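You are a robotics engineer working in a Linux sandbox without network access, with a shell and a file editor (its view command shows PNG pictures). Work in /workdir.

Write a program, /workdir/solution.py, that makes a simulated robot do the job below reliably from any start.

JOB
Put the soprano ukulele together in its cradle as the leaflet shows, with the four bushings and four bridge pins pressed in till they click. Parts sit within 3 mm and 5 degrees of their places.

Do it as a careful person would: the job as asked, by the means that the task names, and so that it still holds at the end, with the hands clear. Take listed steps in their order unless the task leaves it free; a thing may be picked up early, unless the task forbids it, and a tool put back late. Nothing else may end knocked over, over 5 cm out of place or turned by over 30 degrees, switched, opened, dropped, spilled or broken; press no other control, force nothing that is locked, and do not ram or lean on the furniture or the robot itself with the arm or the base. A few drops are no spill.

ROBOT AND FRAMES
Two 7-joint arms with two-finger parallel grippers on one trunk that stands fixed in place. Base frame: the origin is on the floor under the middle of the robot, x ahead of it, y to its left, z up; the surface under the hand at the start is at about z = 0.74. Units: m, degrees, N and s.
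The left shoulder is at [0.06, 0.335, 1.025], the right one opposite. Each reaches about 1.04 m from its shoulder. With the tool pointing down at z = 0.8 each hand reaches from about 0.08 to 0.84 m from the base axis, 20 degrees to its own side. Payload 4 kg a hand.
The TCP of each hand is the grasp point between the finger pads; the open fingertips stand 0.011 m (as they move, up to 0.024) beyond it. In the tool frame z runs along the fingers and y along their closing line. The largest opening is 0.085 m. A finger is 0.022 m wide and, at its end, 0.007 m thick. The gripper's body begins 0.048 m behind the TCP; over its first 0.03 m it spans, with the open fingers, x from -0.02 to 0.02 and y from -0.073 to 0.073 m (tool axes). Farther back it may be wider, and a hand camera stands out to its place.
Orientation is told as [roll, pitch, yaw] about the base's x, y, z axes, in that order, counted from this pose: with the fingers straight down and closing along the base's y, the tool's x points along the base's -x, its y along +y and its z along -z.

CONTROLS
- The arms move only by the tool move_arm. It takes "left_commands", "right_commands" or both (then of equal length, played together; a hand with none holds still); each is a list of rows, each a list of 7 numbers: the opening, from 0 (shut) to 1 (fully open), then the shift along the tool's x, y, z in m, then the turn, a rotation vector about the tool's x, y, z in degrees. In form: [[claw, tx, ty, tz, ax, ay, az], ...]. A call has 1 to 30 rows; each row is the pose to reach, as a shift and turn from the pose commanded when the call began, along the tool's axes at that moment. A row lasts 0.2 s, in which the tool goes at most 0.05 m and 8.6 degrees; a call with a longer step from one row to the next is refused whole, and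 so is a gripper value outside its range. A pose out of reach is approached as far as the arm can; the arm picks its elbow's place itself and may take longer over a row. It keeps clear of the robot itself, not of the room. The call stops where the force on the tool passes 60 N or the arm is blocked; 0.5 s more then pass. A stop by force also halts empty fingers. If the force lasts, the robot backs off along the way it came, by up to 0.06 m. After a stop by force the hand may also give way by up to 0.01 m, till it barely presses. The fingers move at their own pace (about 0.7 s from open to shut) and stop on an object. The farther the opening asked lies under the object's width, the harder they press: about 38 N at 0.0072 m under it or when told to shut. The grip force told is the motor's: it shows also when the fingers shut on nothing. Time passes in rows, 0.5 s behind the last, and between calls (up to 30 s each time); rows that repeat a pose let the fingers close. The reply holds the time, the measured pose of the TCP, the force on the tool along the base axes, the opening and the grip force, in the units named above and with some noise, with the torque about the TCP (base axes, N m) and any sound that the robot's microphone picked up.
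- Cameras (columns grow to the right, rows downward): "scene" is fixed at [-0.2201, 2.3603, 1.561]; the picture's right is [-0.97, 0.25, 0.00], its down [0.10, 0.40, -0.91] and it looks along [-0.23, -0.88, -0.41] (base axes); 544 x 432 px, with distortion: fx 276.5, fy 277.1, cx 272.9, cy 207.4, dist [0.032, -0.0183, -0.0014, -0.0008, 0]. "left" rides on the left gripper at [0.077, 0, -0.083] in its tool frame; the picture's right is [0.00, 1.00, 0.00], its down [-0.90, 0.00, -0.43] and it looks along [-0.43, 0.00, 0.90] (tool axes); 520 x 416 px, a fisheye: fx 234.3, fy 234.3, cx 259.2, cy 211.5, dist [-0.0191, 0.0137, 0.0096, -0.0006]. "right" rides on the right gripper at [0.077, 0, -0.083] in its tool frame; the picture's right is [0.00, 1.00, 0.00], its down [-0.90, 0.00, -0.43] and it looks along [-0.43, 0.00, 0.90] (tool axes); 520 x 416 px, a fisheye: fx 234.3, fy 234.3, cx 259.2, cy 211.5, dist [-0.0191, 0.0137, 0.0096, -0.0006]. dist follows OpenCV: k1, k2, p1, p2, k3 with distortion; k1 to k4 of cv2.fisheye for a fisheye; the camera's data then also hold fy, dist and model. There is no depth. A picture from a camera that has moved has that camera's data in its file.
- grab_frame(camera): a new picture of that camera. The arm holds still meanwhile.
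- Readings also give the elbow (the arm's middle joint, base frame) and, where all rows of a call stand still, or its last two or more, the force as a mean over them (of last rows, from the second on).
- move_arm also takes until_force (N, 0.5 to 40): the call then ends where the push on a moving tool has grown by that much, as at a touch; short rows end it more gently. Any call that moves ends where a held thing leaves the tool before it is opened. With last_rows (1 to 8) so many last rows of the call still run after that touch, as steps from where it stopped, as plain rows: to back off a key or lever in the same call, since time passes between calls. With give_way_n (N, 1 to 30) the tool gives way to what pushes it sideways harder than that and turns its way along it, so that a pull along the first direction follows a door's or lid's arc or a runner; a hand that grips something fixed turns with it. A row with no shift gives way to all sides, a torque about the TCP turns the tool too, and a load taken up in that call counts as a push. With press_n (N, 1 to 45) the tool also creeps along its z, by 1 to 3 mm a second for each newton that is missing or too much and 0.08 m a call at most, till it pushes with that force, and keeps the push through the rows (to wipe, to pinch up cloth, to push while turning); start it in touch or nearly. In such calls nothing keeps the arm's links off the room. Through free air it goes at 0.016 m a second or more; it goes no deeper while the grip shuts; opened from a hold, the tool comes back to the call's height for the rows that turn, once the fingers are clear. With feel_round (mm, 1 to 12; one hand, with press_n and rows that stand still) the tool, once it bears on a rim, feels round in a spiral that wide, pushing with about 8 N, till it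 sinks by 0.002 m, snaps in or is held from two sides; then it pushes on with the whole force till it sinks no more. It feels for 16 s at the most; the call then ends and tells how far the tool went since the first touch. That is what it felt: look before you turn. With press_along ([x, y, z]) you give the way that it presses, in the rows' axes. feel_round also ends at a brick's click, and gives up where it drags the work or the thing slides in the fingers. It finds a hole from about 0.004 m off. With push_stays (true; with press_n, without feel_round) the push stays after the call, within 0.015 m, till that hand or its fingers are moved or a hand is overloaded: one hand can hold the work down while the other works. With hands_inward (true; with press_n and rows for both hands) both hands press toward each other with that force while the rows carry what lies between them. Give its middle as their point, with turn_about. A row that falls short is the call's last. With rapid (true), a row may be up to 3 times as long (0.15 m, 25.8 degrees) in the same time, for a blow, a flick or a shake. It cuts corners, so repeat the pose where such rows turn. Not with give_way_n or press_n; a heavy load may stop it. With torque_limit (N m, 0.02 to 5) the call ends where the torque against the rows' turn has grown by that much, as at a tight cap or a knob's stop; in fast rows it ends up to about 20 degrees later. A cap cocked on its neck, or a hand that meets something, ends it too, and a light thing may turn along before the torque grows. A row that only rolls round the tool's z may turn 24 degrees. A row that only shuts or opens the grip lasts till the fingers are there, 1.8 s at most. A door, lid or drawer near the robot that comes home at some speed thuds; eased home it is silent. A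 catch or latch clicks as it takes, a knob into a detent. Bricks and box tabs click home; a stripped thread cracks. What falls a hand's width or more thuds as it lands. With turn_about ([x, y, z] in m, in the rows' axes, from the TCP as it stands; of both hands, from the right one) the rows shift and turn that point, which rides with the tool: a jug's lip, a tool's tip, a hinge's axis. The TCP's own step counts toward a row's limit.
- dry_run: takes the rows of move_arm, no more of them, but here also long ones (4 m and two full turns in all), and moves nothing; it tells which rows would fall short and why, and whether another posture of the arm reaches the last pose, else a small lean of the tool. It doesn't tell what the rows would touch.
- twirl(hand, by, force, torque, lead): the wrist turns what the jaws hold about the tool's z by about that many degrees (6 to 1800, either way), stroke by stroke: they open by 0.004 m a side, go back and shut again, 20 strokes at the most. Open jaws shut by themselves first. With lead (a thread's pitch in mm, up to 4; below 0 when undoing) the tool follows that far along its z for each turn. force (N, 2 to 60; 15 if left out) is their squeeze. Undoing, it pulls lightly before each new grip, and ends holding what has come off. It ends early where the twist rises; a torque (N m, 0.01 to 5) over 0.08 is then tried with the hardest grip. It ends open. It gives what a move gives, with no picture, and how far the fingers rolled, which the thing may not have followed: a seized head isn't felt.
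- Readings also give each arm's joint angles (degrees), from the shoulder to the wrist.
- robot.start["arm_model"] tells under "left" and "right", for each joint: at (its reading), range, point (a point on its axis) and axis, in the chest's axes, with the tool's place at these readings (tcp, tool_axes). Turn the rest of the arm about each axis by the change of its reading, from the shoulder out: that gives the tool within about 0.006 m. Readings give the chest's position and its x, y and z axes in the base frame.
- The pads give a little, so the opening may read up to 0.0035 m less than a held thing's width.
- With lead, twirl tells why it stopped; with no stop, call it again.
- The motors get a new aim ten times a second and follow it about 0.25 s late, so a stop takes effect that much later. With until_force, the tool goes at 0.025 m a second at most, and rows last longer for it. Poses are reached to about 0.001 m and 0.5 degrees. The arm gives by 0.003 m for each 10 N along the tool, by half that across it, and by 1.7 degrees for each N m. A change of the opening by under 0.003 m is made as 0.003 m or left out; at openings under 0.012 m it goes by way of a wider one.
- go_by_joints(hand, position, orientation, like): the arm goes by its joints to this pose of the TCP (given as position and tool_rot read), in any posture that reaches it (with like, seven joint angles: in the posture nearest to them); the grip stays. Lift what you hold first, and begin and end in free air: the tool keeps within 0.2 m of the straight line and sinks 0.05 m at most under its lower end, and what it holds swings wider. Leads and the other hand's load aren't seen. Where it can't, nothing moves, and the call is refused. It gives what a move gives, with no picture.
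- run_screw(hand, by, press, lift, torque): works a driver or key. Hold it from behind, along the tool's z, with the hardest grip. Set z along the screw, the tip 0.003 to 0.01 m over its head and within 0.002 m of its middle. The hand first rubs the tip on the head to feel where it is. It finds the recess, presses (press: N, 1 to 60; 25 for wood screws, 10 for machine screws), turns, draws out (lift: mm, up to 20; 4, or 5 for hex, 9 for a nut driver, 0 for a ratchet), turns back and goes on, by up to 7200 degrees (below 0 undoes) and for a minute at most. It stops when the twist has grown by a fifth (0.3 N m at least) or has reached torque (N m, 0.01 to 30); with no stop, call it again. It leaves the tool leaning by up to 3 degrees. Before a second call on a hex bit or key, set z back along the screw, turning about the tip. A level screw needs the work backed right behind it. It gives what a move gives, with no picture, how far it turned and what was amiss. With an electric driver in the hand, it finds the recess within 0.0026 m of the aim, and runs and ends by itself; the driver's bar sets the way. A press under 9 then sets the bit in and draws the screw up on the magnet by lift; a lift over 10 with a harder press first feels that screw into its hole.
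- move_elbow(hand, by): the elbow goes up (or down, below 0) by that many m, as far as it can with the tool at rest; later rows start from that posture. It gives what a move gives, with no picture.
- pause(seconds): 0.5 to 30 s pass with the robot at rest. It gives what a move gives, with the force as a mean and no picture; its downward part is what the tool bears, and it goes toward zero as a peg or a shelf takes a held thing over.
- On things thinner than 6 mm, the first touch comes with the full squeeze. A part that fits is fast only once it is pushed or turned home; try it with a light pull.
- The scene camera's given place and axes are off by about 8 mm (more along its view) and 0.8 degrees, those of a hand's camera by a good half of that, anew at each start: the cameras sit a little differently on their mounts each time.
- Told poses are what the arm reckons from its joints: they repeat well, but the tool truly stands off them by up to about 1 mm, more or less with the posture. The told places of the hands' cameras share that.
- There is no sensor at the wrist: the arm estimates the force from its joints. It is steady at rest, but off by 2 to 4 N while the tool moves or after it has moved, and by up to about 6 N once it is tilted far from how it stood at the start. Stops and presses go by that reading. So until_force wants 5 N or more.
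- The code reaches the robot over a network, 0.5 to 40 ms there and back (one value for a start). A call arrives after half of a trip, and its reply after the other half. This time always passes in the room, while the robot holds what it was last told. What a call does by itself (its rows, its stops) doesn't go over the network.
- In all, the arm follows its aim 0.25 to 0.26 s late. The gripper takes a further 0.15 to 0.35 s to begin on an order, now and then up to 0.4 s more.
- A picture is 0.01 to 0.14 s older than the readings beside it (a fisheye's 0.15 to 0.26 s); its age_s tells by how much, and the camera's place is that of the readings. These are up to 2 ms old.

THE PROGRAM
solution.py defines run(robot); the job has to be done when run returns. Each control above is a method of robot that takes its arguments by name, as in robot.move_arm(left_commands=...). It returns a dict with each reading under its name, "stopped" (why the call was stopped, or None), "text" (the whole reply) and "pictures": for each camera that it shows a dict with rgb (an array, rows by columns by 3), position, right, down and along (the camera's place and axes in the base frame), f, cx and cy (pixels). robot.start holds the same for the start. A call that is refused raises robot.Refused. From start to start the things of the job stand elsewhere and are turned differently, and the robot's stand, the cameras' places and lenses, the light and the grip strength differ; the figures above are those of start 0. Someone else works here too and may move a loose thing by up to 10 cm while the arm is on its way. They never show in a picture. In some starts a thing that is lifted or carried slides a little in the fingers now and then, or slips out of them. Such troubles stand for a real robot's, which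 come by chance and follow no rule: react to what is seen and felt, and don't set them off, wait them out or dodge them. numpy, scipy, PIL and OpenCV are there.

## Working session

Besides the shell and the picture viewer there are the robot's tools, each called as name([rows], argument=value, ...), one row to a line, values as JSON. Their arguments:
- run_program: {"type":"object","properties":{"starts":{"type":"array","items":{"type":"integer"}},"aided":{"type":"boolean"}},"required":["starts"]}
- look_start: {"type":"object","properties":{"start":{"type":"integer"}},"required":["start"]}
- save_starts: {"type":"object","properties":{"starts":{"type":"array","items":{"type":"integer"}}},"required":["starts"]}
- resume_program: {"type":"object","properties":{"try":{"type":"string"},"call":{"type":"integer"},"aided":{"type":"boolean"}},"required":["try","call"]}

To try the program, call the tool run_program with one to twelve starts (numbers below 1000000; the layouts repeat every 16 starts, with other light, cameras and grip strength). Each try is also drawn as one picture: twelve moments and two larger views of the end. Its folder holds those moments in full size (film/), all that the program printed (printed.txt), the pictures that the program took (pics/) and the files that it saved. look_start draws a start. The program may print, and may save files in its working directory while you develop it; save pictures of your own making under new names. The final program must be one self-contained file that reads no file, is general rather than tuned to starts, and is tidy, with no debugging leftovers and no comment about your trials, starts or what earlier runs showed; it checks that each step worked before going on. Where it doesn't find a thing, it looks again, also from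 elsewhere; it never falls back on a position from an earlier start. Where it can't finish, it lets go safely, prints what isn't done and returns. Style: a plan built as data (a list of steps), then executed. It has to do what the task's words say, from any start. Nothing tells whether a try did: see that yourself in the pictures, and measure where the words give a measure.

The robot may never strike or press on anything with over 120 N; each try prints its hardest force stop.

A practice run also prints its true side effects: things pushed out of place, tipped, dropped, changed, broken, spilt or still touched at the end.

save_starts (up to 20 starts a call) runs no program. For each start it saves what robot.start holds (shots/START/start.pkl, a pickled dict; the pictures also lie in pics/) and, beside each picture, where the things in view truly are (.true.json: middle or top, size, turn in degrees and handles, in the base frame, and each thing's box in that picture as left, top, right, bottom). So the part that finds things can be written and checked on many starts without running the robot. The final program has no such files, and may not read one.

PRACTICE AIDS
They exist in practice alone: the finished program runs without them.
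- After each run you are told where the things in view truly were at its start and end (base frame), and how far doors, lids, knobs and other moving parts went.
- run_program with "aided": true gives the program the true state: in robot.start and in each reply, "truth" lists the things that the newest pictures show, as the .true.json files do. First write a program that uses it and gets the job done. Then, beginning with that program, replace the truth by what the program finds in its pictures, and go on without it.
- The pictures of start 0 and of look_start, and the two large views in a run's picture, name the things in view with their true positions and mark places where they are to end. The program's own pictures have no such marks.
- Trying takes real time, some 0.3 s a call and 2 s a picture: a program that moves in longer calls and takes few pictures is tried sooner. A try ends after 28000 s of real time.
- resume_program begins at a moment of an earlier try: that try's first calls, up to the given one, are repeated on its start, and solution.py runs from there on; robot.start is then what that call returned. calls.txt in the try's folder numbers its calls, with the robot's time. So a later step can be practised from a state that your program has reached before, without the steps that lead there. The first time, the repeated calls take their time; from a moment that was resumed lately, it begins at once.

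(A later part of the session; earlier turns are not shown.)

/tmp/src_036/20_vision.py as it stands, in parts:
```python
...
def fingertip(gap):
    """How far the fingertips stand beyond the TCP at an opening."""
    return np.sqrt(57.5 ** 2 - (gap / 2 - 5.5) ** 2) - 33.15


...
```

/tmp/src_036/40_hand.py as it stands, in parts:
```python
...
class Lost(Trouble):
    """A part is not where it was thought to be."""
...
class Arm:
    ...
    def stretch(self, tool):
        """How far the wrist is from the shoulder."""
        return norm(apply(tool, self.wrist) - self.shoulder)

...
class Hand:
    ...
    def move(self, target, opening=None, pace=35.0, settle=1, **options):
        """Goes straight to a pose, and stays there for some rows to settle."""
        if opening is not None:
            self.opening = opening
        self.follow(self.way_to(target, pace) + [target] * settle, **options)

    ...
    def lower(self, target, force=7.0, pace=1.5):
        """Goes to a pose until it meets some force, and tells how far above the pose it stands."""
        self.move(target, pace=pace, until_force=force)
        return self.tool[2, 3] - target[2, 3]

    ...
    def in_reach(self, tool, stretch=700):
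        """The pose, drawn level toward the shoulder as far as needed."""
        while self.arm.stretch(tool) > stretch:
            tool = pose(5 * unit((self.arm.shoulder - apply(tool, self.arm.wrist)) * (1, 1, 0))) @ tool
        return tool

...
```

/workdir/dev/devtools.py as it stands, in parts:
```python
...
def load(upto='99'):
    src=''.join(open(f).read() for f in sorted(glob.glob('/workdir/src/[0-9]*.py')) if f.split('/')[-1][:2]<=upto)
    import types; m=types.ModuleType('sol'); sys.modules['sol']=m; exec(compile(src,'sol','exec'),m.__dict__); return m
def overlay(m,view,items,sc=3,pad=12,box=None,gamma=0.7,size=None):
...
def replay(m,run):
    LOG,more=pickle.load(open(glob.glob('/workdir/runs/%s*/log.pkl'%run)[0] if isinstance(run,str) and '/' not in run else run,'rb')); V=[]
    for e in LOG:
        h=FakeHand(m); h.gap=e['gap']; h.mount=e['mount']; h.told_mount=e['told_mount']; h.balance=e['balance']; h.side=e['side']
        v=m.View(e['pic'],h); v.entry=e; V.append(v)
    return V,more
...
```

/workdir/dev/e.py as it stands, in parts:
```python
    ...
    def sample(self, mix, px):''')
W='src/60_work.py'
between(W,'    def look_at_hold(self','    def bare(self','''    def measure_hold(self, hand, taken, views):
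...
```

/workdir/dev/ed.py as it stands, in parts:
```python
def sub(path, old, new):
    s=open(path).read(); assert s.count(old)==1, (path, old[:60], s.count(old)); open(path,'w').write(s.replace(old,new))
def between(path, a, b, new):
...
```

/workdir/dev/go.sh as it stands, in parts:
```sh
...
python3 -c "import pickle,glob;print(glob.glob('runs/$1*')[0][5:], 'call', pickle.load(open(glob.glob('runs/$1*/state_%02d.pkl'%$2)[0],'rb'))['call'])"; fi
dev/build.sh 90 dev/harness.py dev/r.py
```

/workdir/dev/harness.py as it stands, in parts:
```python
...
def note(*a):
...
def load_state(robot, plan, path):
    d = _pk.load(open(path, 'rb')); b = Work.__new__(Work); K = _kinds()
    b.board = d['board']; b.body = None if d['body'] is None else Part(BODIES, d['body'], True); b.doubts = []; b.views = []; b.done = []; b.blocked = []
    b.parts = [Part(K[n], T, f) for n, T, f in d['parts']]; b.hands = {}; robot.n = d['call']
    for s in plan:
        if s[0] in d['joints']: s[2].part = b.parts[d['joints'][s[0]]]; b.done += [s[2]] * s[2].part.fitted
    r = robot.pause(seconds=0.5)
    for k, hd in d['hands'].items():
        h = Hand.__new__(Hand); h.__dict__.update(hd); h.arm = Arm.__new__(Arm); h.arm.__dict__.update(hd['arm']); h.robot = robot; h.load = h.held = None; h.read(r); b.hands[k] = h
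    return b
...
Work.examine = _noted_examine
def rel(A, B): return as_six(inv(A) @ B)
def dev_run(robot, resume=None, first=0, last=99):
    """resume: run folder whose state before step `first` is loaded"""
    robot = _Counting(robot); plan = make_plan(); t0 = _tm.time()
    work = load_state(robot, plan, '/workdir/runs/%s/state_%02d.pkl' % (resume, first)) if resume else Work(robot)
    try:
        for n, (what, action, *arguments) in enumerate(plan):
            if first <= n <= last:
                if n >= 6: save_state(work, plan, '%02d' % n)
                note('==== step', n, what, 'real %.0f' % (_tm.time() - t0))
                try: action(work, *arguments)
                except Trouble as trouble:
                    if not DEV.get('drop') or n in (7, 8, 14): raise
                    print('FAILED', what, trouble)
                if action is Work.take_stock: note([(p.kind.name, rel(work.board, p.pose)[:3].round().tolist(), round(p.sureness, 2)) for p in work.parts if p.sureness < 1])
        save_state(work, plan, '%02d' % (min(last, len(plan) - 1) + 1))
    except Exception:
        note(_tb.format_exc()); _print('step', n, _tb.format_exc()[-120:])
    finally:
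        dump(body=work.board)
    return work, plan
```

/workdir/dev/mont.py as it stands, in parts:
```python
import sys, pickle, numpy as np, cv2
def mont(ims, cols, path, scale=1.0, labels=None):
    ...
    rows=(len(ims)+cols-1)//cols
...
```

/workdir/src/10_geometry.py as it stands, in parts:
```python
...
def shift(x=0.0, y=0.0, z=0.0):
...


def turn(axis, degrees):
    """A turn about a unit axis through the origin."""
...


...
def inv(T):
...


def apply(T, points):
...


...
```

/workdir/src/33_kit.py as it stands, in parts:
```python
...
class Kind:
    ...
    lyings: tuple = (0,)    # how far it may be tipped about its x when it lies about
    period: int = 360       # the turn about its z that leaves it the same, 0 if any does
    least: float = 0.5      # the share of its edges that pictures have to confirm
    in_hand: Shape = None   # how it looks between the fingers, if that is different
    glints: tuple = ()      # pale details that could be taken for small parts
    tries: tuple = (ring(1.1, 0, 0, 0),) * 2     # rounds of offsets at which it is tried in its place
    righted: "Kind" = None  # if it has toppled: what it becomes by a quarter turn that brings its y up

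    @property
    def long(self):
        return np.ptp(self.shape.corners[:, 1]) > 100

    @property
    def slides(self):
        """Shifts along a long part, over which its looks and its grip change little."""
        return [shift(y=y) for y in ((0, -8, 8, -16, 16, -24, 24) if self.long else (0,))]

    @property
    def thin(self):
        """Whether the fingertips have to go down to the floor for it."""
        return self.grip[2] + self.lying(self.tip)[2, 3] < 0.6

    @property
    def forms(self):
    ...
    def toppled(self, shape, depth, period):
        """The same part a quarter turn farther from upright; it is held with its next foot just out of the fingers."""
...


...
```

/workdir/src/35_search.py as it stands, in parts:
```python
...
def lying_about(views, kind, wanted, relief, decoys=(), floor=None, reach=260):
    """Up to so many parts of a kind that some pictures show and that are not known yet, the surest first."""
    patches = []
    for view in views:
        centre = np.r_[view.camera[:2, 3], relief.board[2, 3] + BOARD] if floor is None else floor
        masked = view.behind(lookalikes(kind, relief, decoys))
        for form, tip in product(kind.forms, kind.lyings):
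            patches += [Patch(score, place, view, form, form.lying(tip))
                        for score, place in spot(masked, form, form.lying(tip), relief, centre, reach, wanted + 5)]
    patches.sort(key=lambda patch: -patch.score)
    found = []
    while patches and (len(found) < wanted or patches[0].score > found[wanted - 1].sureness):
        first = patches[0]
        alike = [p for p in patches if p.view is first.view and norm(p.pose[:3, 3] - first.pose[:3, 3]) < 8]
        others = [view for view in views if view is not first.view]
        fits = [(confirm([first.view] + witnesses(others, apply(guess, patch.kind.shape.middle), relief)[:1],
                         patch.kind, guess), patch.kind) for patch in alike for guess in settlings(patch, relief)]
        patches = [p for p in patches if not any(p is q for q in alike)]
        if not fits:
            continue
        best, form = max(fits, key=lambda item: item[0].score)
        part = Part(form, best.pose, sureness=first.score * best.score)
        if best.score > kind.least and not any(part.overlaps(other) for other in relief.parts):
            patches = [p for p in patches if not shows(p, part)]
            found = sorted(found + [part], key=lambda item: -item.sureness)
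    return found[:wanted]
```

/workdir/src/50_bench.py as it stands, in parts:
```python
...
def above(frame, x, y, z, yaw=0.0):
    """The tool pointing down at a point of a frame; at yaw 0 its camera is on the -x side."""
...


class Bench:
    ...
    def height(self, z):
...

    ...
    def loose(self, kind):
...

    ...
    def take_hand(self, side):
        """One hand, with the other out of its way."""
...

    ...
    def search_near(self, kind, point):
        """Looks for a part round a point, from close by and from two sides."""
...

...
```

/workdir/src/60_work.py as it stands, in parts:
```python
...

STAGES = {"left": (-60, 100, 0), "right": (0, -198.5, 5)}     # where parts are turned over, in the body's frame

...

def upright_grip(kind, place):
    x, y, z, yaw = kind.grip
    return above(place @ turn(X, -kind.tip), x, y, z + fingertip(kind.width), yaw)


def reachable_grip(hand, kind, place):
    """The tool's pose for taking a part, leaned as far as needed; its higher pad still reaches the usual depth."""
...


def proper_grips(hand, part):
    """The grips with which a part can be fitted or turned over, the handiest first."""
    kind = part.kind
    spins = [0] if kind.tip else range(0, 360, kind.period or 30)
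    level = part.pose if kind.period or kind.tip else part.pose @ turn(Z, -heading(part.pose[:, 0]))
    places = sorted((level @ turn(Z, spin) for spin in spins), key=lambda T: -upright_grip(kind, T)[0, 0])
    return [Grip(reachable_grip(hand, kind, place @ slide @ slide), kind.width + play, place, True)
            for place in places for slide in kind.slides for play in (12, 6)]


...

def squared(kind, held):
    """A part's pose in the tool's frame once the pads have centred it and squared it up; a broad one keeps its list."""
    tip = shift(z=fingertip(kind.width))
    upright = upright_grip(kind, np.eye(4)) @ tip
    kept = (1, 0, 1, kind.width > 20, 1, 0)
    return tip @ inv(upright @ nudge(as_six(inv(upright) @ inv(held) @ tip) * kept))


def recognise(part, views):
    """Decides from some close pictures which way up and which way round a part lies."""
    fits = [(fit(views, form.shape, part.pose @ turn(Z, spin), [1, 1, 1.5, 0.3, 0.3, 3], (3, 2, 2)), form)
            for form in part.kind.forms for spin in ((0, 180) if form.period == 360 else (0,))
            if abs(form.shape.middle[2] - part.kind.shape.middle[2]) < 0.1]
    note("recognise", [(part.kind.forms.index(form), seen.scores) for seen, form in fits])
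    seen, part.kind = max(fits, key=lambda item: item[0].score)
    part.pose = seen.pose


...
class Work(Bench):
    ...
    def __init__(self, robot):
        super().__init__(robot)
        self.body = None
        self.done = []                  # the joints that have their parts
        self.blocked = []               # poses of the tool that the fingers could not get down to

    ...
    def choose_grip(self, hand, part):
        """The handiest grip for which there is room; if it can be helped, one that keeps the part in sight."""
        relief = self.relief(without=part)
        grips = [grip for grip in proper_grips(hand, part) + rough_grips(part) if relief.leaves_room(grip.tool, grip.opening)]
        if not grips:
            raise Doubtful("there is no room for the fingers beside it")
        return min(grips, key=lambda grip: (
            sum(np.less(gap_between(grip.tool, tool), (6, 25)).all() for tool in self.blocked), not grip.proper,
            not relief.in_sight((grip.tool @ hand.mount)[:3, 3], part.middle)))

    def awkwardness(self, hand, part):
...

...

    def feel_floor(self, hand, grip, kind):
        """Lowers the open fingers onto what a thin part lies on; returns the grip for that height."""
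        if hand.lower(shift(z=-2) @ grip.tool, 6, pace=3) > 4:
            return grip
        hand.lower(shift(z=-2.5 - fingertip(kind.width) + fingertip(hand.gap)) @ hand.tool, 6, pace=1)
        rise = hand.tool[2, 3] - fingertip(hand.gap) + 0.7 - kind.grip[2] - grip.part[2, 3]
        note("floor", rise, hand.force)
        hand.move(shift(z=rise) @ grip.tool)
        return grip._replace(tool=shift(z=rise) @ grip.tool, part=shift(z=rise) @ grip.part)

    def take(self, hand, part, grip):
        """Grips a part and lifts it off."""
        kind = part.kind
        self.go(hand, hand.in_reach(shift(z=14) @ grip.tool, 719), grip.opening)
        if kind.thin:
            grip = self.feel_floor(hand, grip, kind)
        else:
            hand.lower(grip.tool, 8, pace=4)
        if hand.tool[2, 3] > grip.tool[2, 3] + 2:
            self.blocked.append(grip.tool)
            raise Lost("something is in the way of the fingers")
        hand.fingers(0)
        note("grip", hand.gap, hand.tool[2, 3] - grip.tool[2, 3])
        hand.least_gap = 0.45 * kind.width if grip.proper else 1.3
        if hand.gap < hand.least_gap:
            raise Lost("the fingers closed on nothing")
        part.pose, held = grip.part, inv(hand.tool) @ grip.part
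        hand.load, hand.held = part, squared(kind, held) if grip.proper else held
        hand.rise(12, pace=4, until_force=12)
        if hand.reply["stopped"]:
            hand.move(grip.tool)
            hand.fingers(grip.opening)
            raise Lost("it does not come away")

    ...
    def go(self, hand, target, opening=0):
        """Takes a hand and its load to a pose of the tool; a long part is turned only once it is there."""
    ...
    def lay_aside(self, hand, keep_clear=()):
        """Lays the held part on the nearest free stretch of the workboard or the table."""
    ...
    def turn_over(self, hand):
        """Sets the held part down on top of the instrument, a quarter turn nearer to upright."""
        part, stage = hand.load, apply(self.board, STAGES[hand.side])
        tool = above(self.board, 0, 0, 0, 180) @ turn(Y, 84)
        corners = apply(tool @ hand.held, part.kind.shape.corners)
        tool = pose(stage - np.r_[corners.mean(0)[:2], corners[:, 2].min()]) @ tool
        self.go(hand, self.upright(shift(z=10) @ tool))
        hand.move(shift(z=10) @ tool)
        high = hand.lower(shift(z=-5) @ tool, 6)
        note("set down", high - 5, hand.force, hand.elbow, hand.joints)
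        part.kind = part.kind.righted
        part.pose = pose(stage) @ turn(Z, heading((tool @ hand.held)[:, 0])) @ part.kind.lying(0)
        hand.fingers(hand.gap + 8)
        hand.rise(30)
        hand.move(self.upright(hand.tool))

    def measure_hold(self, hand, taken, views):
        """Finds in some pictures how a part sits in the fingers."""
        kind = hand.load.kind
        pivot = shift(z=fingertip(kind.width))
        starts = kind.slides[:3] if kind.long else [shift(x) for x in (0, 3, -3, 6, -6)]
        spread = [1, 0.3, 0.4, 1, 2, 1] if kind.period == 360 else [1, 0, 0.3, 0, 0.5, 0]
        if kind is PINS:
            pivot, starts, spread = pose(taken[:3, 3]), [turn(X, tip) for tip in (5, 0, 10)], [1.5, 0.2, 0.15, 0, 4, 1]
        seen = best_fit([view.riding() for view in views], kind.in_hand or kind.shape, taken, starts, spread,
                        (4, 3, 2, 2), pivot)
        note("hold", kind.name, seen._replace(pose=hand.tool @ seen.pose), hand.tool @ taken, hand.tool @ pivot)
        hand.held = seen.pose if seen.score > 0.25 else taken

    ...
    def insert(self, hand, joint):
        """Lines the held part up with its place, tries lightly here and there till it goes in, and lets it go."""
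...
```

```bash
cd /workdir && grep -E "====|PRINT|SEARCH|BELIEF|recognise|set down|grip |floor" runs/037_start15/notes.txt | sed 's/array//g' | cut -c1-260 | uniq -f2 | head -130
```

```text
 125  172.7 ==== step 9 fit the nut real 0
 137  192.4 grip 5.30 -0.25
 139  195.6 PRINT The nut: DROPPED.
 148  208.5 SEARCH ['nut [ 120. -405.  -49.] yaw -1 sure 0.77'] truth {(121, -405, -50): (-1, 0)} #3 real 5
 154  220.1 recognise [(0, ([1.  , 0.86]))]
 154  220.1 BELIEF nut [ 120. -405.  -50.] yaw -1 sure 0.77 truth ((121, -405, -50), (-1, 0)) #5
 157  224.6 grip 5.30 -0.19
 159  228.2 PRINT The nut: DROPPED.
 167  240.8 SEARCH ['nut [  72. -331.  -50.] yaw -4 sure 0.58'] truth {(73, -330, -50): (-4, 180)} #7 real 5
 173  252.9 recognise [(0, ([1.  , 0.88]))]
 173  252.9 BELIEF nut [  72. -330.  -49.] yaw -5 sure 0.58 truth ((73, -330, -50), (-4, 180)) #9
 176  257.3 grip 5.30 -0.74
 208  291.9 ==== step 10 fit bushing 1 real 56
 218  304.0 grip 12.50 -0.23
 220  306.6 PRINT The bushing: DROPPED.
 229  319.7 SEARCH ['bushing2 [ -40. -354.  -55.] yaw -1 sure 0.62'] truth {(-40, -354, -52): (2, 0), (-22, -436, -44): (0, 0), (8, -391, -44): (0, 0), (38, -436, -44): (0, 0)} #17 real 5
 238  335.5 grip 12.50 -0.01
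 240  338.5 PRINT The bushing: DROPPED.
 248  351.0 SEARCH ['bushing [ -29. -394.  -52.] yaw 0 sure 0.64'] truth {(-40, -354, -52): (2, 0), (-28, -394, -52): (0, 0), (8, -391, -44): (0, 0), (38, -436, -44): (0, 0)} #21 real 5
 257  367.1 grip 12.50 -0.73
 282  400.8 ==== step 11 fit bushing 2 real 108
 292  412.6 grip 12.50 0.17
 294  416.5 PRINT The bushing: DROPPED.
 302  429.0 SEARCH ['bushing2 [ -37. -332.  -52.] yaw -0 sure 0.64'] truth {(-40, -354, -52): (2, 0), (-28, -394, -52): (0, 0), (17, -281, 0): (0, 0), (-37, -332, -52): (0, 0)} #31 real 5
 309  444.8 recognise [(0, ([0.9, 0.9])), (2, ([0.89, 0.51]))]
 309  444.8 BELIEF bushing [ -40. -354.  -52.] yaw -0 sure 0.62 truth ((-40, -354, -52), (2, 0)) #33
 313  450.2 grip 12.00 -0.14
 315  456.1 PRINT The bushing: DROPPED.
 323  468.6 SEARCH ['bushing2 [ -77. -294.  -54.] yaw -1 sure 0.61'] truth {(-77, -294, -52): (49, 0), (-28, -394, -52): (0, 0), (17, -281, 0): (0, 0), (-37, -332, -52): (0, 0)} #35 real 5
 329  479.9 recognise [(0, ([0.89, 0.76])), (2, ([0.73, 0.5 ]))]
 329  479.9 BELIEF bushing [ -29. -394.  -51.] yaw -1 sure 0.64 truth ((-28, -394, -52), (0, 0)) #37
 332  484.6 grip 12.50 -0.01
 362  521.8 ==== step 12 fit bushing 3 real 168
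 369  528.9 recognise [(0, ([0.91, 0.85])), (2, ([0.76, 0.45]))]
 369  528.9 BELIEF bushing [ -77. -294.  -52.] yaw -1 sure 0.61 truth ((-77, -294, -52), (49, 0)) #43
 373  534.1 grip 12.50 -0.35
 402  571.5 ==== step 13 fit bushing 4 real 193
 402  571.5 BELIEF bushing2 [ -37. -332.  -52.] yaw -0 sure 0.64 truth ((-16, -281, 0), (0, 0)) #47
 402  571.5 PRINT The bushing: there is no room for the fingers beside it.
 410  584.2 SEARCH ['bushing [ -37. -332.  -51.] yaw 0 sure 0.53'] truth {(17, -315, 0): (49, 0), (-15, -281, 0): (0, 0), (17, -280, 0): (0, 0), (-37, -332, -52): (0, 0)} #49 real 5
 410  584.2 BELIEF bushing [ -37. -332.  -51.] yaw 0 sure 0.53 truth ((-37, -332, -52), (0, 0)) #49
 410  584.2 PRINT The bushing: there is no room for the fingers beside it.
 418  601.7 SEARCH [] truth {(17, -315, 0): (49, 0), (-15, -281, 0): (0, 0), (17, -280, 0): (0, 0), (-37, -332, -52): (0, 0)} #51 real 7
 461  681.9 BELIEF bushing1 [ -39. -332.  -51.] yaw 137 sure 0.43 truth ((-37, -332, -52), (0, 0)) #63
 461  681.9 PRINT The bushing: there is no room for the fingers beside it.
 469  700.6 SEARCH ['bushing [ -37. -332.  -50.] yaw -1 sure 0.58'] truth {(17, -315, 0): (49, 0), (-15, -281, 0): (0, 0), (17, -280, 0): (0, 0), (-37, -332, -52): (0, 0)} #65 real 7
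 469  700.6 BELIEF bushing [ -37. -332.  -50.] yaw -1 sure 0.58 truth ((-37, -332, -52), (0, 0)) #65
 469  700.6 PRINT The bushing: there is no room for the fingers beside it.
 477  718.5 SEARCH [] truth {(17, -315, 0): (49, 0), (-15, -281, 0): (0, 0), (17, -280, 0): (0, 0), (-37, -332, -52): (0, 0)} #67 real 7
 520  798.3 BELIEF bushing2 [ -39. -332.  -52.] yaw -0 sure 0.51 truth ((-37, -332, -52), (0, 0)) #79
 520  798.3 PRINT The bushing: there is no room for the fingers beside it.
 528  817.7 SEARCH ['bushing [ -37. -332.  -49.] yaw -0 sure 0.56'] truth {(17, -315, 0): (49, 0), (-15, -281, 0): (0, 0), (17, -280, 0): (0, 0), (-37, -332, -52): (0, 0)} #81 real 7
 528  817.7 BELIEF bushing [ -37. -332.  -49.] yaw -0 sure 0.56 truth ((-37, -332, -52), (0, 0)) #81
 528  817.7 PRINT The bushing: there is no room for the fingers beside it.
 536  835.5 SEARCH [] truth {(17, -315, 0): (49, 0), (-15, -281, 0): (0, 0), (17, -280, 0): (0, 0), (-37, -332, -52): (0, 0)} #83 real 7
 579  916.4 BELIEF bushing2 [ -38. -332.  -52.] yaw -0 sure 0.50 truth ((-37, -332, -52), (0, 0)) #95
 579  916.4 PRINT The bushing: there is no room for the fingers beside it.
 587  935.4 SEARCH ['bushing2 [ -37. -331.  -55.] yaw 0 sure 0.58'] truth {(17, -315, 0): (49, 0), (-15, -281, 0): (0, 0), (17, -280, 0): (0, 0), (-37, -332, -52): (0, 0)} #97 real 7
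 587  935.4 BELIEF bushing2 [ -37. -331.  -55.] yaw 0 sure 0.58 truth ((-37, -332, -52), (0, 0)) #97
 587  935.4 PRINT The bushing: there is no room for the fingers beside it.
 595  953.0 SEARCH [] truth {(17, -315, 0): (49, 0), (-15, -281, 0): (0, 0), (17, -280, 0): (0, 0), (-37, -332, -52): (0, 0)} #99 real 7
 638 1031.7 BELIEF bushing2 [ -39. -332.  -52.] yaw -0 sure 0.49 truth ((-37, -332, -52), (0, 0)) #111
 638 1031.7 PRINT The bushing: there is no room for the fingers beside it.
 646 1050.6 SEARCH ['bushing2 [ -37. -333.  -57.] yaw 0 sure 0.53'] truth {(17, -315, 0): (49, 0), (-15, -281, 0): (0, 0), (17, -280, 0): (0, 0), (-37, -332, -52): (0, 0)} #113 real 7
 646 1050.6 BELIEF bushing2 [ -37. -333.  -57.] yaw 0 sure 0.53 truth ((-37, -332, -52), (0, 0)) #113
 646 1050.6 PRINT The bushing: there is no room for the fingers beside it.
 654 1068.5 SEARCH [] truth {(17, -315, 0): (49, 0), (-15, -281, 0): (0, 0), (17, -280, 0): (0, 0), (-37, -332, -52): (0, 0)} #115 real 7
 654 1068.5 PRINT FAILED fit bushing 4 it went wrong every time
 654 1068.5 ==== step 14 fit the bridge real 425
 666 1089.7 grip 26.00 -0.04
 668 1092.7 PRINT The bridge: DROPPED.
 677 1106.1 SEARCH ['bridge [ 59. 189. -51.] yaw -1 sure 0.62'] truth {(59, 189, -51): (-1, 0)} #119 real 9
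 683 1119.2 recognise [(0, ([0.81, 0.69])), (0, ([0.46, 0.41])), (2, ([0.51, 0.49])), (2, ([0.78, 0.74]))]
 683 1119.2 BELIEF bridge2 [ 58. 189. -50.] yaw 179 sure 0.62 truth ((59, 189, -51), (-1, 0)) #121
 686 1123.6 grip 72.00 0.30
 691 1136.3 set down 0.34 [-0.3 -3.2 -4.5] 1046.10 [ 62.4  86.7  33.2 138.3 -42.2 -86.8 -53.1]
 700 1147.4 recognise [(1, ([0.4 , 0.94])), (1, ([0.43, 0.94]))]
 700 1147.4 BELIEF bridge1 [-61. 100.  13.] yaw 90 sure 0.62 truth ((-60, 100, 13), (-86, 90)) #123
 704 1158.4 grip 72.00 -0.30
 709 1173.2 set down 0.28 [ 0.7 -2.3 -4.9] 1057.10 [ 59.8  85.2  31.2 138.4 -41.3 -89.2 -50.9]
 718 1186.5 recognise [(0, ([0.81, 0.96])), (0, ([0.59, 0.6 ])), (2, ([0.71, 0.7 ])), (2, ([0.83, 0.99]))]
 718 1186.5 BELIEF bridge2 [-60. 101.   5.] yaw 90 sure 0.62 truth ((-59, 100, 4), (-90, 0)) #125
 722 1195.7 grip 72.00 0.47
 727 1210.8 set down 0.15 [ 0.3 -4.3 -4.5] 1054.90 [ 59.6  85.4  30.7 138.5 -41.5 -89.9 -50.8]
 736 1222.3 recognise [(1, ([0.46, 0.95])), (1, ([0.46, 0.94]))]
 736 1222.3 BELIEF bridge1 [-59. 101.  13.] yaw -90 sure 0.62 truth ((-58, 100, 13), (-90, 90)) #127
 739 1227.1 grip 72.00 -0.62
 744 1237.1 set down 0.20 [ 0.6 -4.4 -5.8] 1060.10 [ 58.3  84.8  29.5 138.  -41.8 -91.1 -49.3]
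 753 1250.3 recognise [(0, ([0.66, 0.8 ])), (0, ([0.56, 0.6 ])), (2, ([0.68, 0.69])), (2, ([0.82, 0.98]))]
 753 1250.3 BELIEF bridge2 [-60. 100.   5.] yaw 90 sure 0.62 truth ((-59, 100, 4), (270, 180)) #129
 757 1259.7 grip 72.00 0.25
 762 1274.9 set down -0.25 [ 0.4 -3.1 -5.8] 1057.00 [ 59.1  85.2  29.9 138.4 -41.8 -90.5 -50.3]
 765 1280.9 PRINT The bridge: it cannot be got at.
 773 1288.2 recognise [(1, ([0.53, 0.85])), (1, ([0.51, 0.75]))]
 773 1288.2 BELIEF bridge1 [-61. 100.  14.] yaw -91 sure 0.62 truth ((-60, 100, 13), (76, 90)) #131
 776 1293.0 grip 72.00 0.08
 781 1302.7 set down 0.74 [-0.5 -3.2 -5. ] 1060.80 [ 58.3  84.7  29.3 138.1 -41.9 -91.2 -49.1]
 790 1315.9 recognise [(0, ([0.86, 0.92])), (0, ([0.56, 0.59])), (2, ([0.69, 0.72])), (2, ([0.88, 1.  ]))]
 790 1315.9 BELIEF bridge2 [-60. 101.   4.] yaw 90 sure 0.62 truth ((-58, 100, 4), (-90, 0)) #133
 794 1325.1 grip 72.00 -0.17
 799 1340.2 set down 0.50 [ 0.4 -2.7 -7.1] 1057.80 [ 59.1  85.   30.3 138.5 -41.3 -90.2 -50.3]
 808 1351.8 recognise [(1, ([0.5 , 0.92])), (1, ([0.47, 0.91]))]
 808 1351.8 BELIEF bridge1 [-61. 100.  13.] yaw -90 sure 0.62 truth ((-60, 100, 13), (-89, 90)) #135
 811 1356.7 grip 72.00 -0.11
 816 1366.5 set down 0.49 [ 1.2 -1.5 -3.2] 1058.90 [ 58.7  84.8  29.9 138.2 -41.5 -90.7 -49.8]
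 825 1379.9 recognise [(0, ([0.68, 0.81])), (0, ([0.57, 0.6 ])), (2, ([0.69, 0.71])), (2, ([0.84, 0.99]))]
 825 1379.9 BELIEF bridge2 [-60. 100.   4.] yaw 90 sure 0.62 truth ((-59, 100, 4), (270, 180)) #137
 829 1388.9 grip 72.00 -0.14
 834 1404.0 set down 0.07 [-1.9 -2.5 -5.2] 1062.20 [ 57.8  84.6  28.7 138.2 -41.9 -91.7 -48.8]
 843 1415.0 recognise [(1, ([0.56, 0.86])), (1, ([0.55, 0.86]))]
 843 1415.0 BELIEF bridge1 [-62. 101.  13.] yaw -90 sure 0.62 truth ((-60, 100, 13), (79, 90)) #139
 846 1419.8 grip 72.00 -0.20
 851 1429.7 set down 0.40 [ 0.7 -3.1 -3.9] 1062.00 [ 58.4  84.5  29.9 138.4 -41.  -90.6 -49.3]
 854 1435.4 PRINT The bridge: it cannot be got at.
 862 1445.2 recognise [(0, ([0.83, 0.92])), (0, ([0.58, 0.59])), (2, ([0.71, 0.7 ])), (2, ([0.82, 0.99]))]
 862 1445.2 BELIEF bridge2 [-60. 101.   5.] yaw 90 sure 0.62 truth ((-59, 100, 4), (270, 0)) #141
 866 1453.9 grip 72.00 -0.21
 871 1468.8 set down 0.21 [ 2.2 -2.9 -4.2] 1061.80 [ 58.5  84.5  29.4 138.4 -41.6 -90.7 -49.3]
 880 1479.8 recognise [(1, ([0.51, 0.91])), (1, ([0.5 , 0.91]))]
 880 1479.8 BELIEF bridge1 [-61. 101.  14.] yaw -90 sure 0.62 truth ((-60, 100, 13), (-89, 90)) #143
 883 1484.6 grip 72.00 0.26
 888 1494.4 set down 0.58 [-1.2 -2.2 -3.5] 1063.10 [ 57.9  84.4  28.9 138.2 -41.8 -91.5 -48.5]
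 897 1508.0 recognise [(0, ([0.67, 0.82])), (0, ([0.57, 0.62])), (2, ([0.69, 0.71])), (2, ([0.85, 0.99]))]
 897 1508.0 BELIEF bridge2 [-60. 100.   5.] yaw 90 sure 0.62 truth ((-59, 100, 4), (270, 180)) #145
 901 1516.9 grip 72.00 -0.62
 903 1520.2 PRINT The bridge: it slipped out of the fingers.
 912 1537.2 SEARCH ['bridge2 [-58.  88.   5.] yaw 109 sure 0.29'] truth {(-61, 100, 4): (-71, 180)} #147 real 13
 918 1549.2 recognise [(0, ([0.33, 0.35])), (0, ([0.46, 0.48])), (2, ([0.64, 0.64])), (2, ([0.46, 0.46]))]
 918 1549.2 BELIEF bridge2 [-58.  88.   5.] yaw 109 sure 0.29 truth ((-61, 100, 4), (-71, 180)) #149
 921 1555.2 grip 0.00 14.00
```

```bash
cd /workdir && python3 - <<'E'
import sys; sys.path.insert(0,'dev')
from devtools import *
m=load(); V,more=replay(m,'037_start15'); ims=[]; ns=[21,22,23,24,25,26]
ns=[122,123,146,147,148,149]
for n in ns:
    v=V[n]; ims.append(overlay(m,v,[(m.BRIDGE,T) for tag,name,T,G in v.entry.get('fits',[])],sc=1,box=(0,0,519,415)))
mont(ims,3,'v/a.png',labels=ns)
E
grep -n -B3 -A3 " 903 " runs/037_start15/notes.txt | cut -c1-200 | head; grep -E "^ 90[0-4] " runs/037_start15/trace.txt | cut -c1-190
```

```text
232- 897 1508.0 recognise [(0, array([0.67, 0.82])), (0, array([0.57, 0.62])), (2, array([0.69, 0.71])), (2, array([0.85, 0.99]))]
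233- 897 1508.0 BELIEF bridge2 [-60. 100.   5.] yaw 90 sure 0.62 truth ((-59, 100, 4), (270, 180)) #145
234- 901 1516.9 grip 72.00 -0.62
235: 903 1520.2    > stopped in row 6 (left hand): the held thing left the tool; the commanded pose is now the measured one
236: 903 1520.2 PRINT The bridge: it slipped out of the fingers.
237: 903 1520.2 TROUBLE [ -61.76   99.96   33.73   46.35 -173.39    1.19]
238- 912 1537.2 SEARCH ['bridge2 [-58.  88.   5.] yaw 109 sure 0.29'] truth {(-61, 100, 4): (-71, 180)} #147 real 13
239- 915 1546.4 examine bridge [ 0.02  0.06 -0.13  0.04 -0.04  0.06] [0.64] #148
240- 918 1549.2 examine bridge [-0.02 -0.01  0.23  0.18 -0.02  0.01] [0.64 0.64] #149
 900 1515.0 move_ l rows 5 open 83.8 {'until_force': 8} | pos [574.3 211.5 825.2] rot [-0.9  0.  -0.1] gap 84.0 grip 0 F [ 0.8 -0.1 -0.8] elb 1294 j [-12  51 -44  86  38  58 139]
 901 1516.9 move_ l rows 2 open 0.0  | pos [574.4 211.6 825.3] rot [-0.9  0.  -0.1] gap 72.0 grip 29 F [ 0.9 -0.5 -0.7] elb 1294 j [-12  51 -44  86  38  58 139]
 902 1518.2 move_ l rows 4 open 0.0 {'until_force': 12} | pos [575.1 211.2 837.3] rot [-0.8  0.  -0.1] gap 72.0 grip 29 F [ 1.8  0.  -1.7] elb 1299 j [-12  50 -44  85  37  60 139]
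 903 1520.2 move_ l rows 27 open 0.0  | pos [572.7 210.9 841.3] rot [-0.6  0.7 29.8] gap 27.5 grip 2 F [ 1.1  0.6 -0.1] elb 1313 j [ -8  47 -37  85  30  58 114]
 904 1521.7 move_ l rows 2 open 33.5  | pos [572.6 210.8 841.2] rot [-0.7  0.7 30. ] gap 33.3 grip 0 F [ 1.3 -1.5  0.6] elb 1313 j [ -8  47 -37  85  30  58 114]
```

View /workdir/v/a.png

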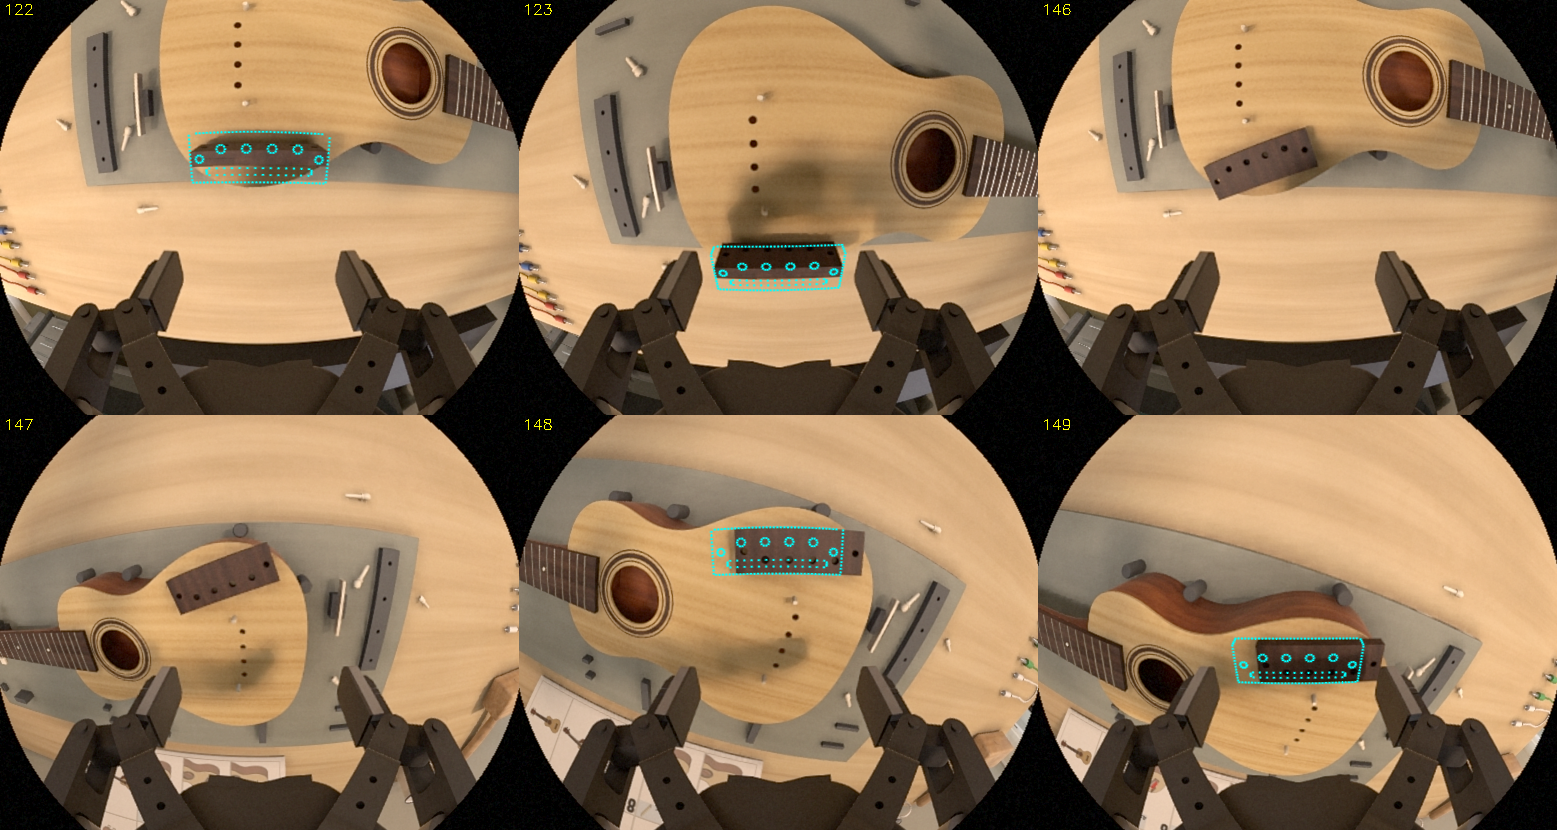

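```bash
cd /workdir && python3 - <<'E'
import sys; sys.path.insert(0,'dev')
from ed import *
K='src/33_kit.py'; W='src/60_work.py'; F='src/35_search.py'; H='dev/harness.py'
between(K,'    @property\n    def slides','    @property\n    def thin','''    @property
    def slides(self):
        """Shifts along a part over which its looks change little."""
        if self.long:
            return [shift(y=y) for y in (0, -8, 8, -16, 16, -24, 24)]
        return [shift(x=x) for x in ((0, -7, 7, -13, 13) if np.ptp(self.shape.corners[:, 0]) > 30 else (0,))]

''')
sub(K,'''    @property
    def forms(self):''','''    @property
    def odds(self):
        """A bonus for fitting pictures the right way up, which is the likeliest."""
        return 0 if self.righted else 0.08

    @property
    def forms(self):''')
sub(F,'best, form = max(fits, key=lambda item: item[0].score)','best, form = max(fits, key=lambda item: item[0].score + item[1].odds)')
sub(W,'seen, part.kind = max(fits, key=lambda item: item[0].score)','seen, part.kind = max(fits, key=lambda item: item[0].score + item[1].odds)')
between(W,'STAGES = ','def upright_grip','''# Where each hand turns parts over: x, y, z in the body's frame, and the yaw of the tool.
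STAGES = {"left": (0, 138, 0, 90), "right": (0, -198.5, 5, 180)}

# part: its pose, spun to suit the grip; proper: whether it can be fitted or turned over with that grip
Grip = namedtuple("Grip", "tool width opening part proper")


''')
between(W,'    return [Grip(reachable_grip(hand','def squared','''    return [Grip(reachable_grip(hand, kind, place @ slide @ slide), kind.width, kind.width + play, place, True)
            for place in places for slide in (kind.slides if kind.long else [shift()]) for play in (12, 6)]


def rough_grips(hand, part):
    """Grips that only serve to get a small part away from something, the firmest first."""
    kind, grips = part.kind, []
    yaws = sorted(range(0, 360, 90 if kind.period else 15), key=lambda yaw: min(yaw % 90, -yaw % 90))
    for (pitch, reaches), yaw in product(((0, (0, -5, 5, -8, 8)), (30, (0,)), (-25, (0,)), (48, (0,))), yaws):
        frame = part.pose @ turn(X, -kind.tip) @ turn(Z, yaw)
        corners = apply(inv(frame) @ part.pose, kind.shape.corners)
        low, high = corners.min(0), corners.max(0)
        width, depth = high[1] - low[1], max(low[2] + 1, -12) if pitch else kind.grip[2]
        for x in reaches:
            tool = (above(frame, x, (low[1] + high[1]) / 2, depth) @ turn(Y, pitch)
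                    @ shift(9 * np.sign(pitch), 0, -fingertip(width)))
            if width < 75 and not kind.long and hand.arm.stretch(tool) < 716:
                grips.append(Grip(tool, width, width + 6, part.pose, False))
    return grips


''')
sub(W,'width, depth = high[1] - low[1], max(low[2] + 1, -12) if pitch else kind.grip[2]','width, depth = min(high[1] - low[1], 85), max(low[2] + 1.5, -12) if pitch else kind.grip[2]')
sub(W,'+ rough_grips(part) if','+ rough_grips(hand, part) if')
between(W,'    def feel_floor','    def take(','''    def feel_floor(self, hand, grip):
        """Lowers the open fingers onto what a thin part lies on; returns the grip for that height."""
        growth = fingertip(grip.width) - fingertip(grip.opening)
        if hand.lower(shift(z=-2 - growth) @ grip.tool, 6, pace=3) > 4:
            return grip
        hand.lower(shift(z=-2.5) @ hand.tool, 6, pace=1)
        rise = shift(z=hand.tool[2, 3] + growth + 0.7 - grip.tool[2, 3])
        note("floor", rise[2, 3], hand.force)
        hand.move(rise @ grip.tool)
        return grip._replace(tool=rise @ grip.tool, part=rise @ grip.part)

''')
sub(W,'grip = self.feel_floor(hand, grip, kind)','grip = self.feel_floor(hand, grip)')
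sub(W,'''            self.blocked.append(grip.tool)
            raise Lost("something''','''            raise Lost("something''')
sub(W,'''        kind = part.kind
        self.go(hand, hand.in_reach(shift(z=14) @ grip.tool, 719), grip.opening)''','''        kind = part.kind
        self.failed.append(grip.tool)
        self.go(hand, hand.in_reach(shift(z=14) @ grip.tool, 719), grip.opening)''')
sub(W,'''        part.pose, held = grip.part, inv(hand.tool) @ grip.part
''','''        self.failed.pop()
        part.pose, held = grip.part, inv(hand.tool) @ grip.part
''')
sub(W,'self.blocked = []               # poses of the tool that the fingers could not get down to','self.failed = []                # poses of the tool at which a grip came to nothing')
sub(W,'for tool in self.blocked)','for tool in self.failed)')
sub(H,'b.blocked = []','b.failed = []')
sub(W,'''        part, stage = hand.load, apply(self.board, STAGES[hand.side])
        tool = above(self.board, 0, 0, 0, 180) @ turn(Y, 84)
''','''        part, stage = hand.load, apply(self.board, STAGES[hand.side][:3])
        tool = above(self.board, 0, 0, 0, STAGES[hand.side][3]) @ turn(Y, 82)
''')
sub(W,'starts = kind.slides[:3] if kind.long else','starts = kind.slides[:3] if kind.long else')
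# harness: tumble on request, to see parts the wrong way up
sub(H,"def rel(A, B):",'''def spoil(work, kind, turns, aside=True):
    """dev only: turns the next part of a kind over, by so many quarter turns, and forgets it"""
    hand = work.take_hand(kind.side); part = min(work.loose(kind), key=lambda p: work.awkwardness(hand, p))
    forms = kind.forms
    for k in range(turns):
        if len(forms) == 3: part.kind = replace(forms[2] if k == 0 else forms[1], righted=forms[1] if k == 0 else forms[2])
        else: part.kind = forms[0].toppled(forms[0].shape, 6, 180); part.kind.righted = forms[1]
        grip = work.choose_grip(hand, part); work.take(hand, part, grip); work.turn_over(hand)
    if aside:
        grip = work.choose_grip(hand, part); work.take(hand, part, grip); work.lay_aside(hand)
    work.parts.remove(part); work.search_near(kind, part.middle)
def rel(A, B):''')
sub(H,"                try: action(work, *arguments)\n","""                if n in DEV.get('spoil', {}): spoil(work, arguments[0].kind, *DEV['spoil'][n])
                try: action(work, *arguments)
""")
sub(H,"if not DEV.get('drop') or","if not (DEV.get('drop') or DEV.get('spoil')) or")
E
dev/go.sh 036_start15 9 19 "dict(spoil={9:(1,),10:(2,),11:(1,),14:(2,),15:(1,)},drop=dict(bushing=[None,None,0.7,None,0.72],saddle=[None],pin=[0.5,0.8]))"
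```

```text
036_start15 call 124
1916 solution.py
```

resume_program(try="036_start15", call=124, aided=true)

```text
start 15: the program ran to its end; ended at 1985 s after 1082 calls; force stops 0; side effects: none; picture: runs/038_start15/film.png
truly, at the start (base frame, m): ukulele neck middle [0.778, -0.126, 0.779], turned -90.0 degrees; fretboard middle [0.785, 0.17, 0.765], turned -90.0 degrees; bone nut middle [0.775, -0.315, 0.766], turned -90.0 degrees; bridge middle [0.77, 0.35, 0.765], turned -90.0 degrees; bone saddle middle [0.61, 0.31, 0.766], turned -90.0 degrees; bridge pin middle [0.504, 0.329, 0.743], turned -152.0 degrees; bridge pin middle [0.58, 0.333, 0.756], turned 148.0 degrees; tuner bushing middle [0.58, -0.28, 0.764], turned -90.0 degrees; tuner bushing middle [0.61, -0.325, 0.764], turned -90.0 degrees; tuner bushing middle [0.64, -0.28, 0.764], turned -90.0 degrees; tuner bushing middle [0.67, -0.325, 0.764], turned -90.0 degrees; soprano ukulele body middle [0.633, 0.155, 0.784], turned -90.0 degrees; ukulele workboard middle [0.685, 0.02, 0.767], turned -90.0 degrees
truly, at the end (base frame, m): ukulele neck middle [0.635, -0.089, 0.794], turned -90.0 degrees; fretboard middle [0.634, -0.027, 0.81], turned -90.0 degrees; bone nut middle [0.636, -0.136, 0.81], turned 91.0 degrees; bridge middle [0.633, 0.22, 0.812], turned -90.0 degrees; bone saddle middle [0.633, 0.213, 0.816], turned 90.0 degrees; bridge pin middle [0.64, 0.225, 0.812], turned -10.0 degrees; bridge pin middle [0.653, 0.225, 0.812], turned 81.0 degrees; bridge pin middle [0.627, 0.225, 0.812], turned -162.0 degrees; bridge pin middle [0.623, 0.346, 0.756], turned -76.0 degrees; tuner bushing middle [0.619, -0.204, 0.808], turned 22.0 degrees; tuner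 bushing middle [0.651, -0.168, 0.808], turned -91.0 degrees; tuner bushing middle [0.651, -0.203, 0.808], turned 109.0 degrees; tuner bushing middle [0.619, -0.169, 0.808], turned -90.0 degrees; soprano ukulele body middle [0.633, 0.156, 0.784], turned -90.0 degrees; ukulele workboard middle [0.685, 0.02, 0.767], turned -90.0 degrees; ukulele leaflet middle [0.972, 0.067, 0.873], turned -90.0 degrees
truly, parts that move: care kit box right side turns from 90 (shut) to 0 (open) degrees: 0 at the start, 0 to 0 on the way, 0 at the end; care kit box right front ear turns from 90 (shut) to 0 (open) degrees: -0 at the start, -0 to -0 on the way, -0 at the end
The nut: the fingers closed on nothing.
The bushing: DROPPED.
The bushing: it is not where it was seen.
The bushing: DROPPED.
The pin: DROPPED.
The pin: DROPPED.
The pin: it does not click.
The pin: it is not where it was seen.
The pin: there is no room for the fingers beside it.
The pin: there is no room for the fingers beside it.
The pin: there is no room for the fingers beside it.
The pin: it is not where it was seen.
The pin: there is no room for the fingers beside it.
The pin: there is no room for the fingers beside it.
The pin: there is no room for the fingers beside it.
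The pin: there is no room for the fingers beside it.
The pin: there is no room for the fingers beside it.
The pin: there is no room for the fingers beside it.
FAILED fit pin 4 it went wrong every time
```

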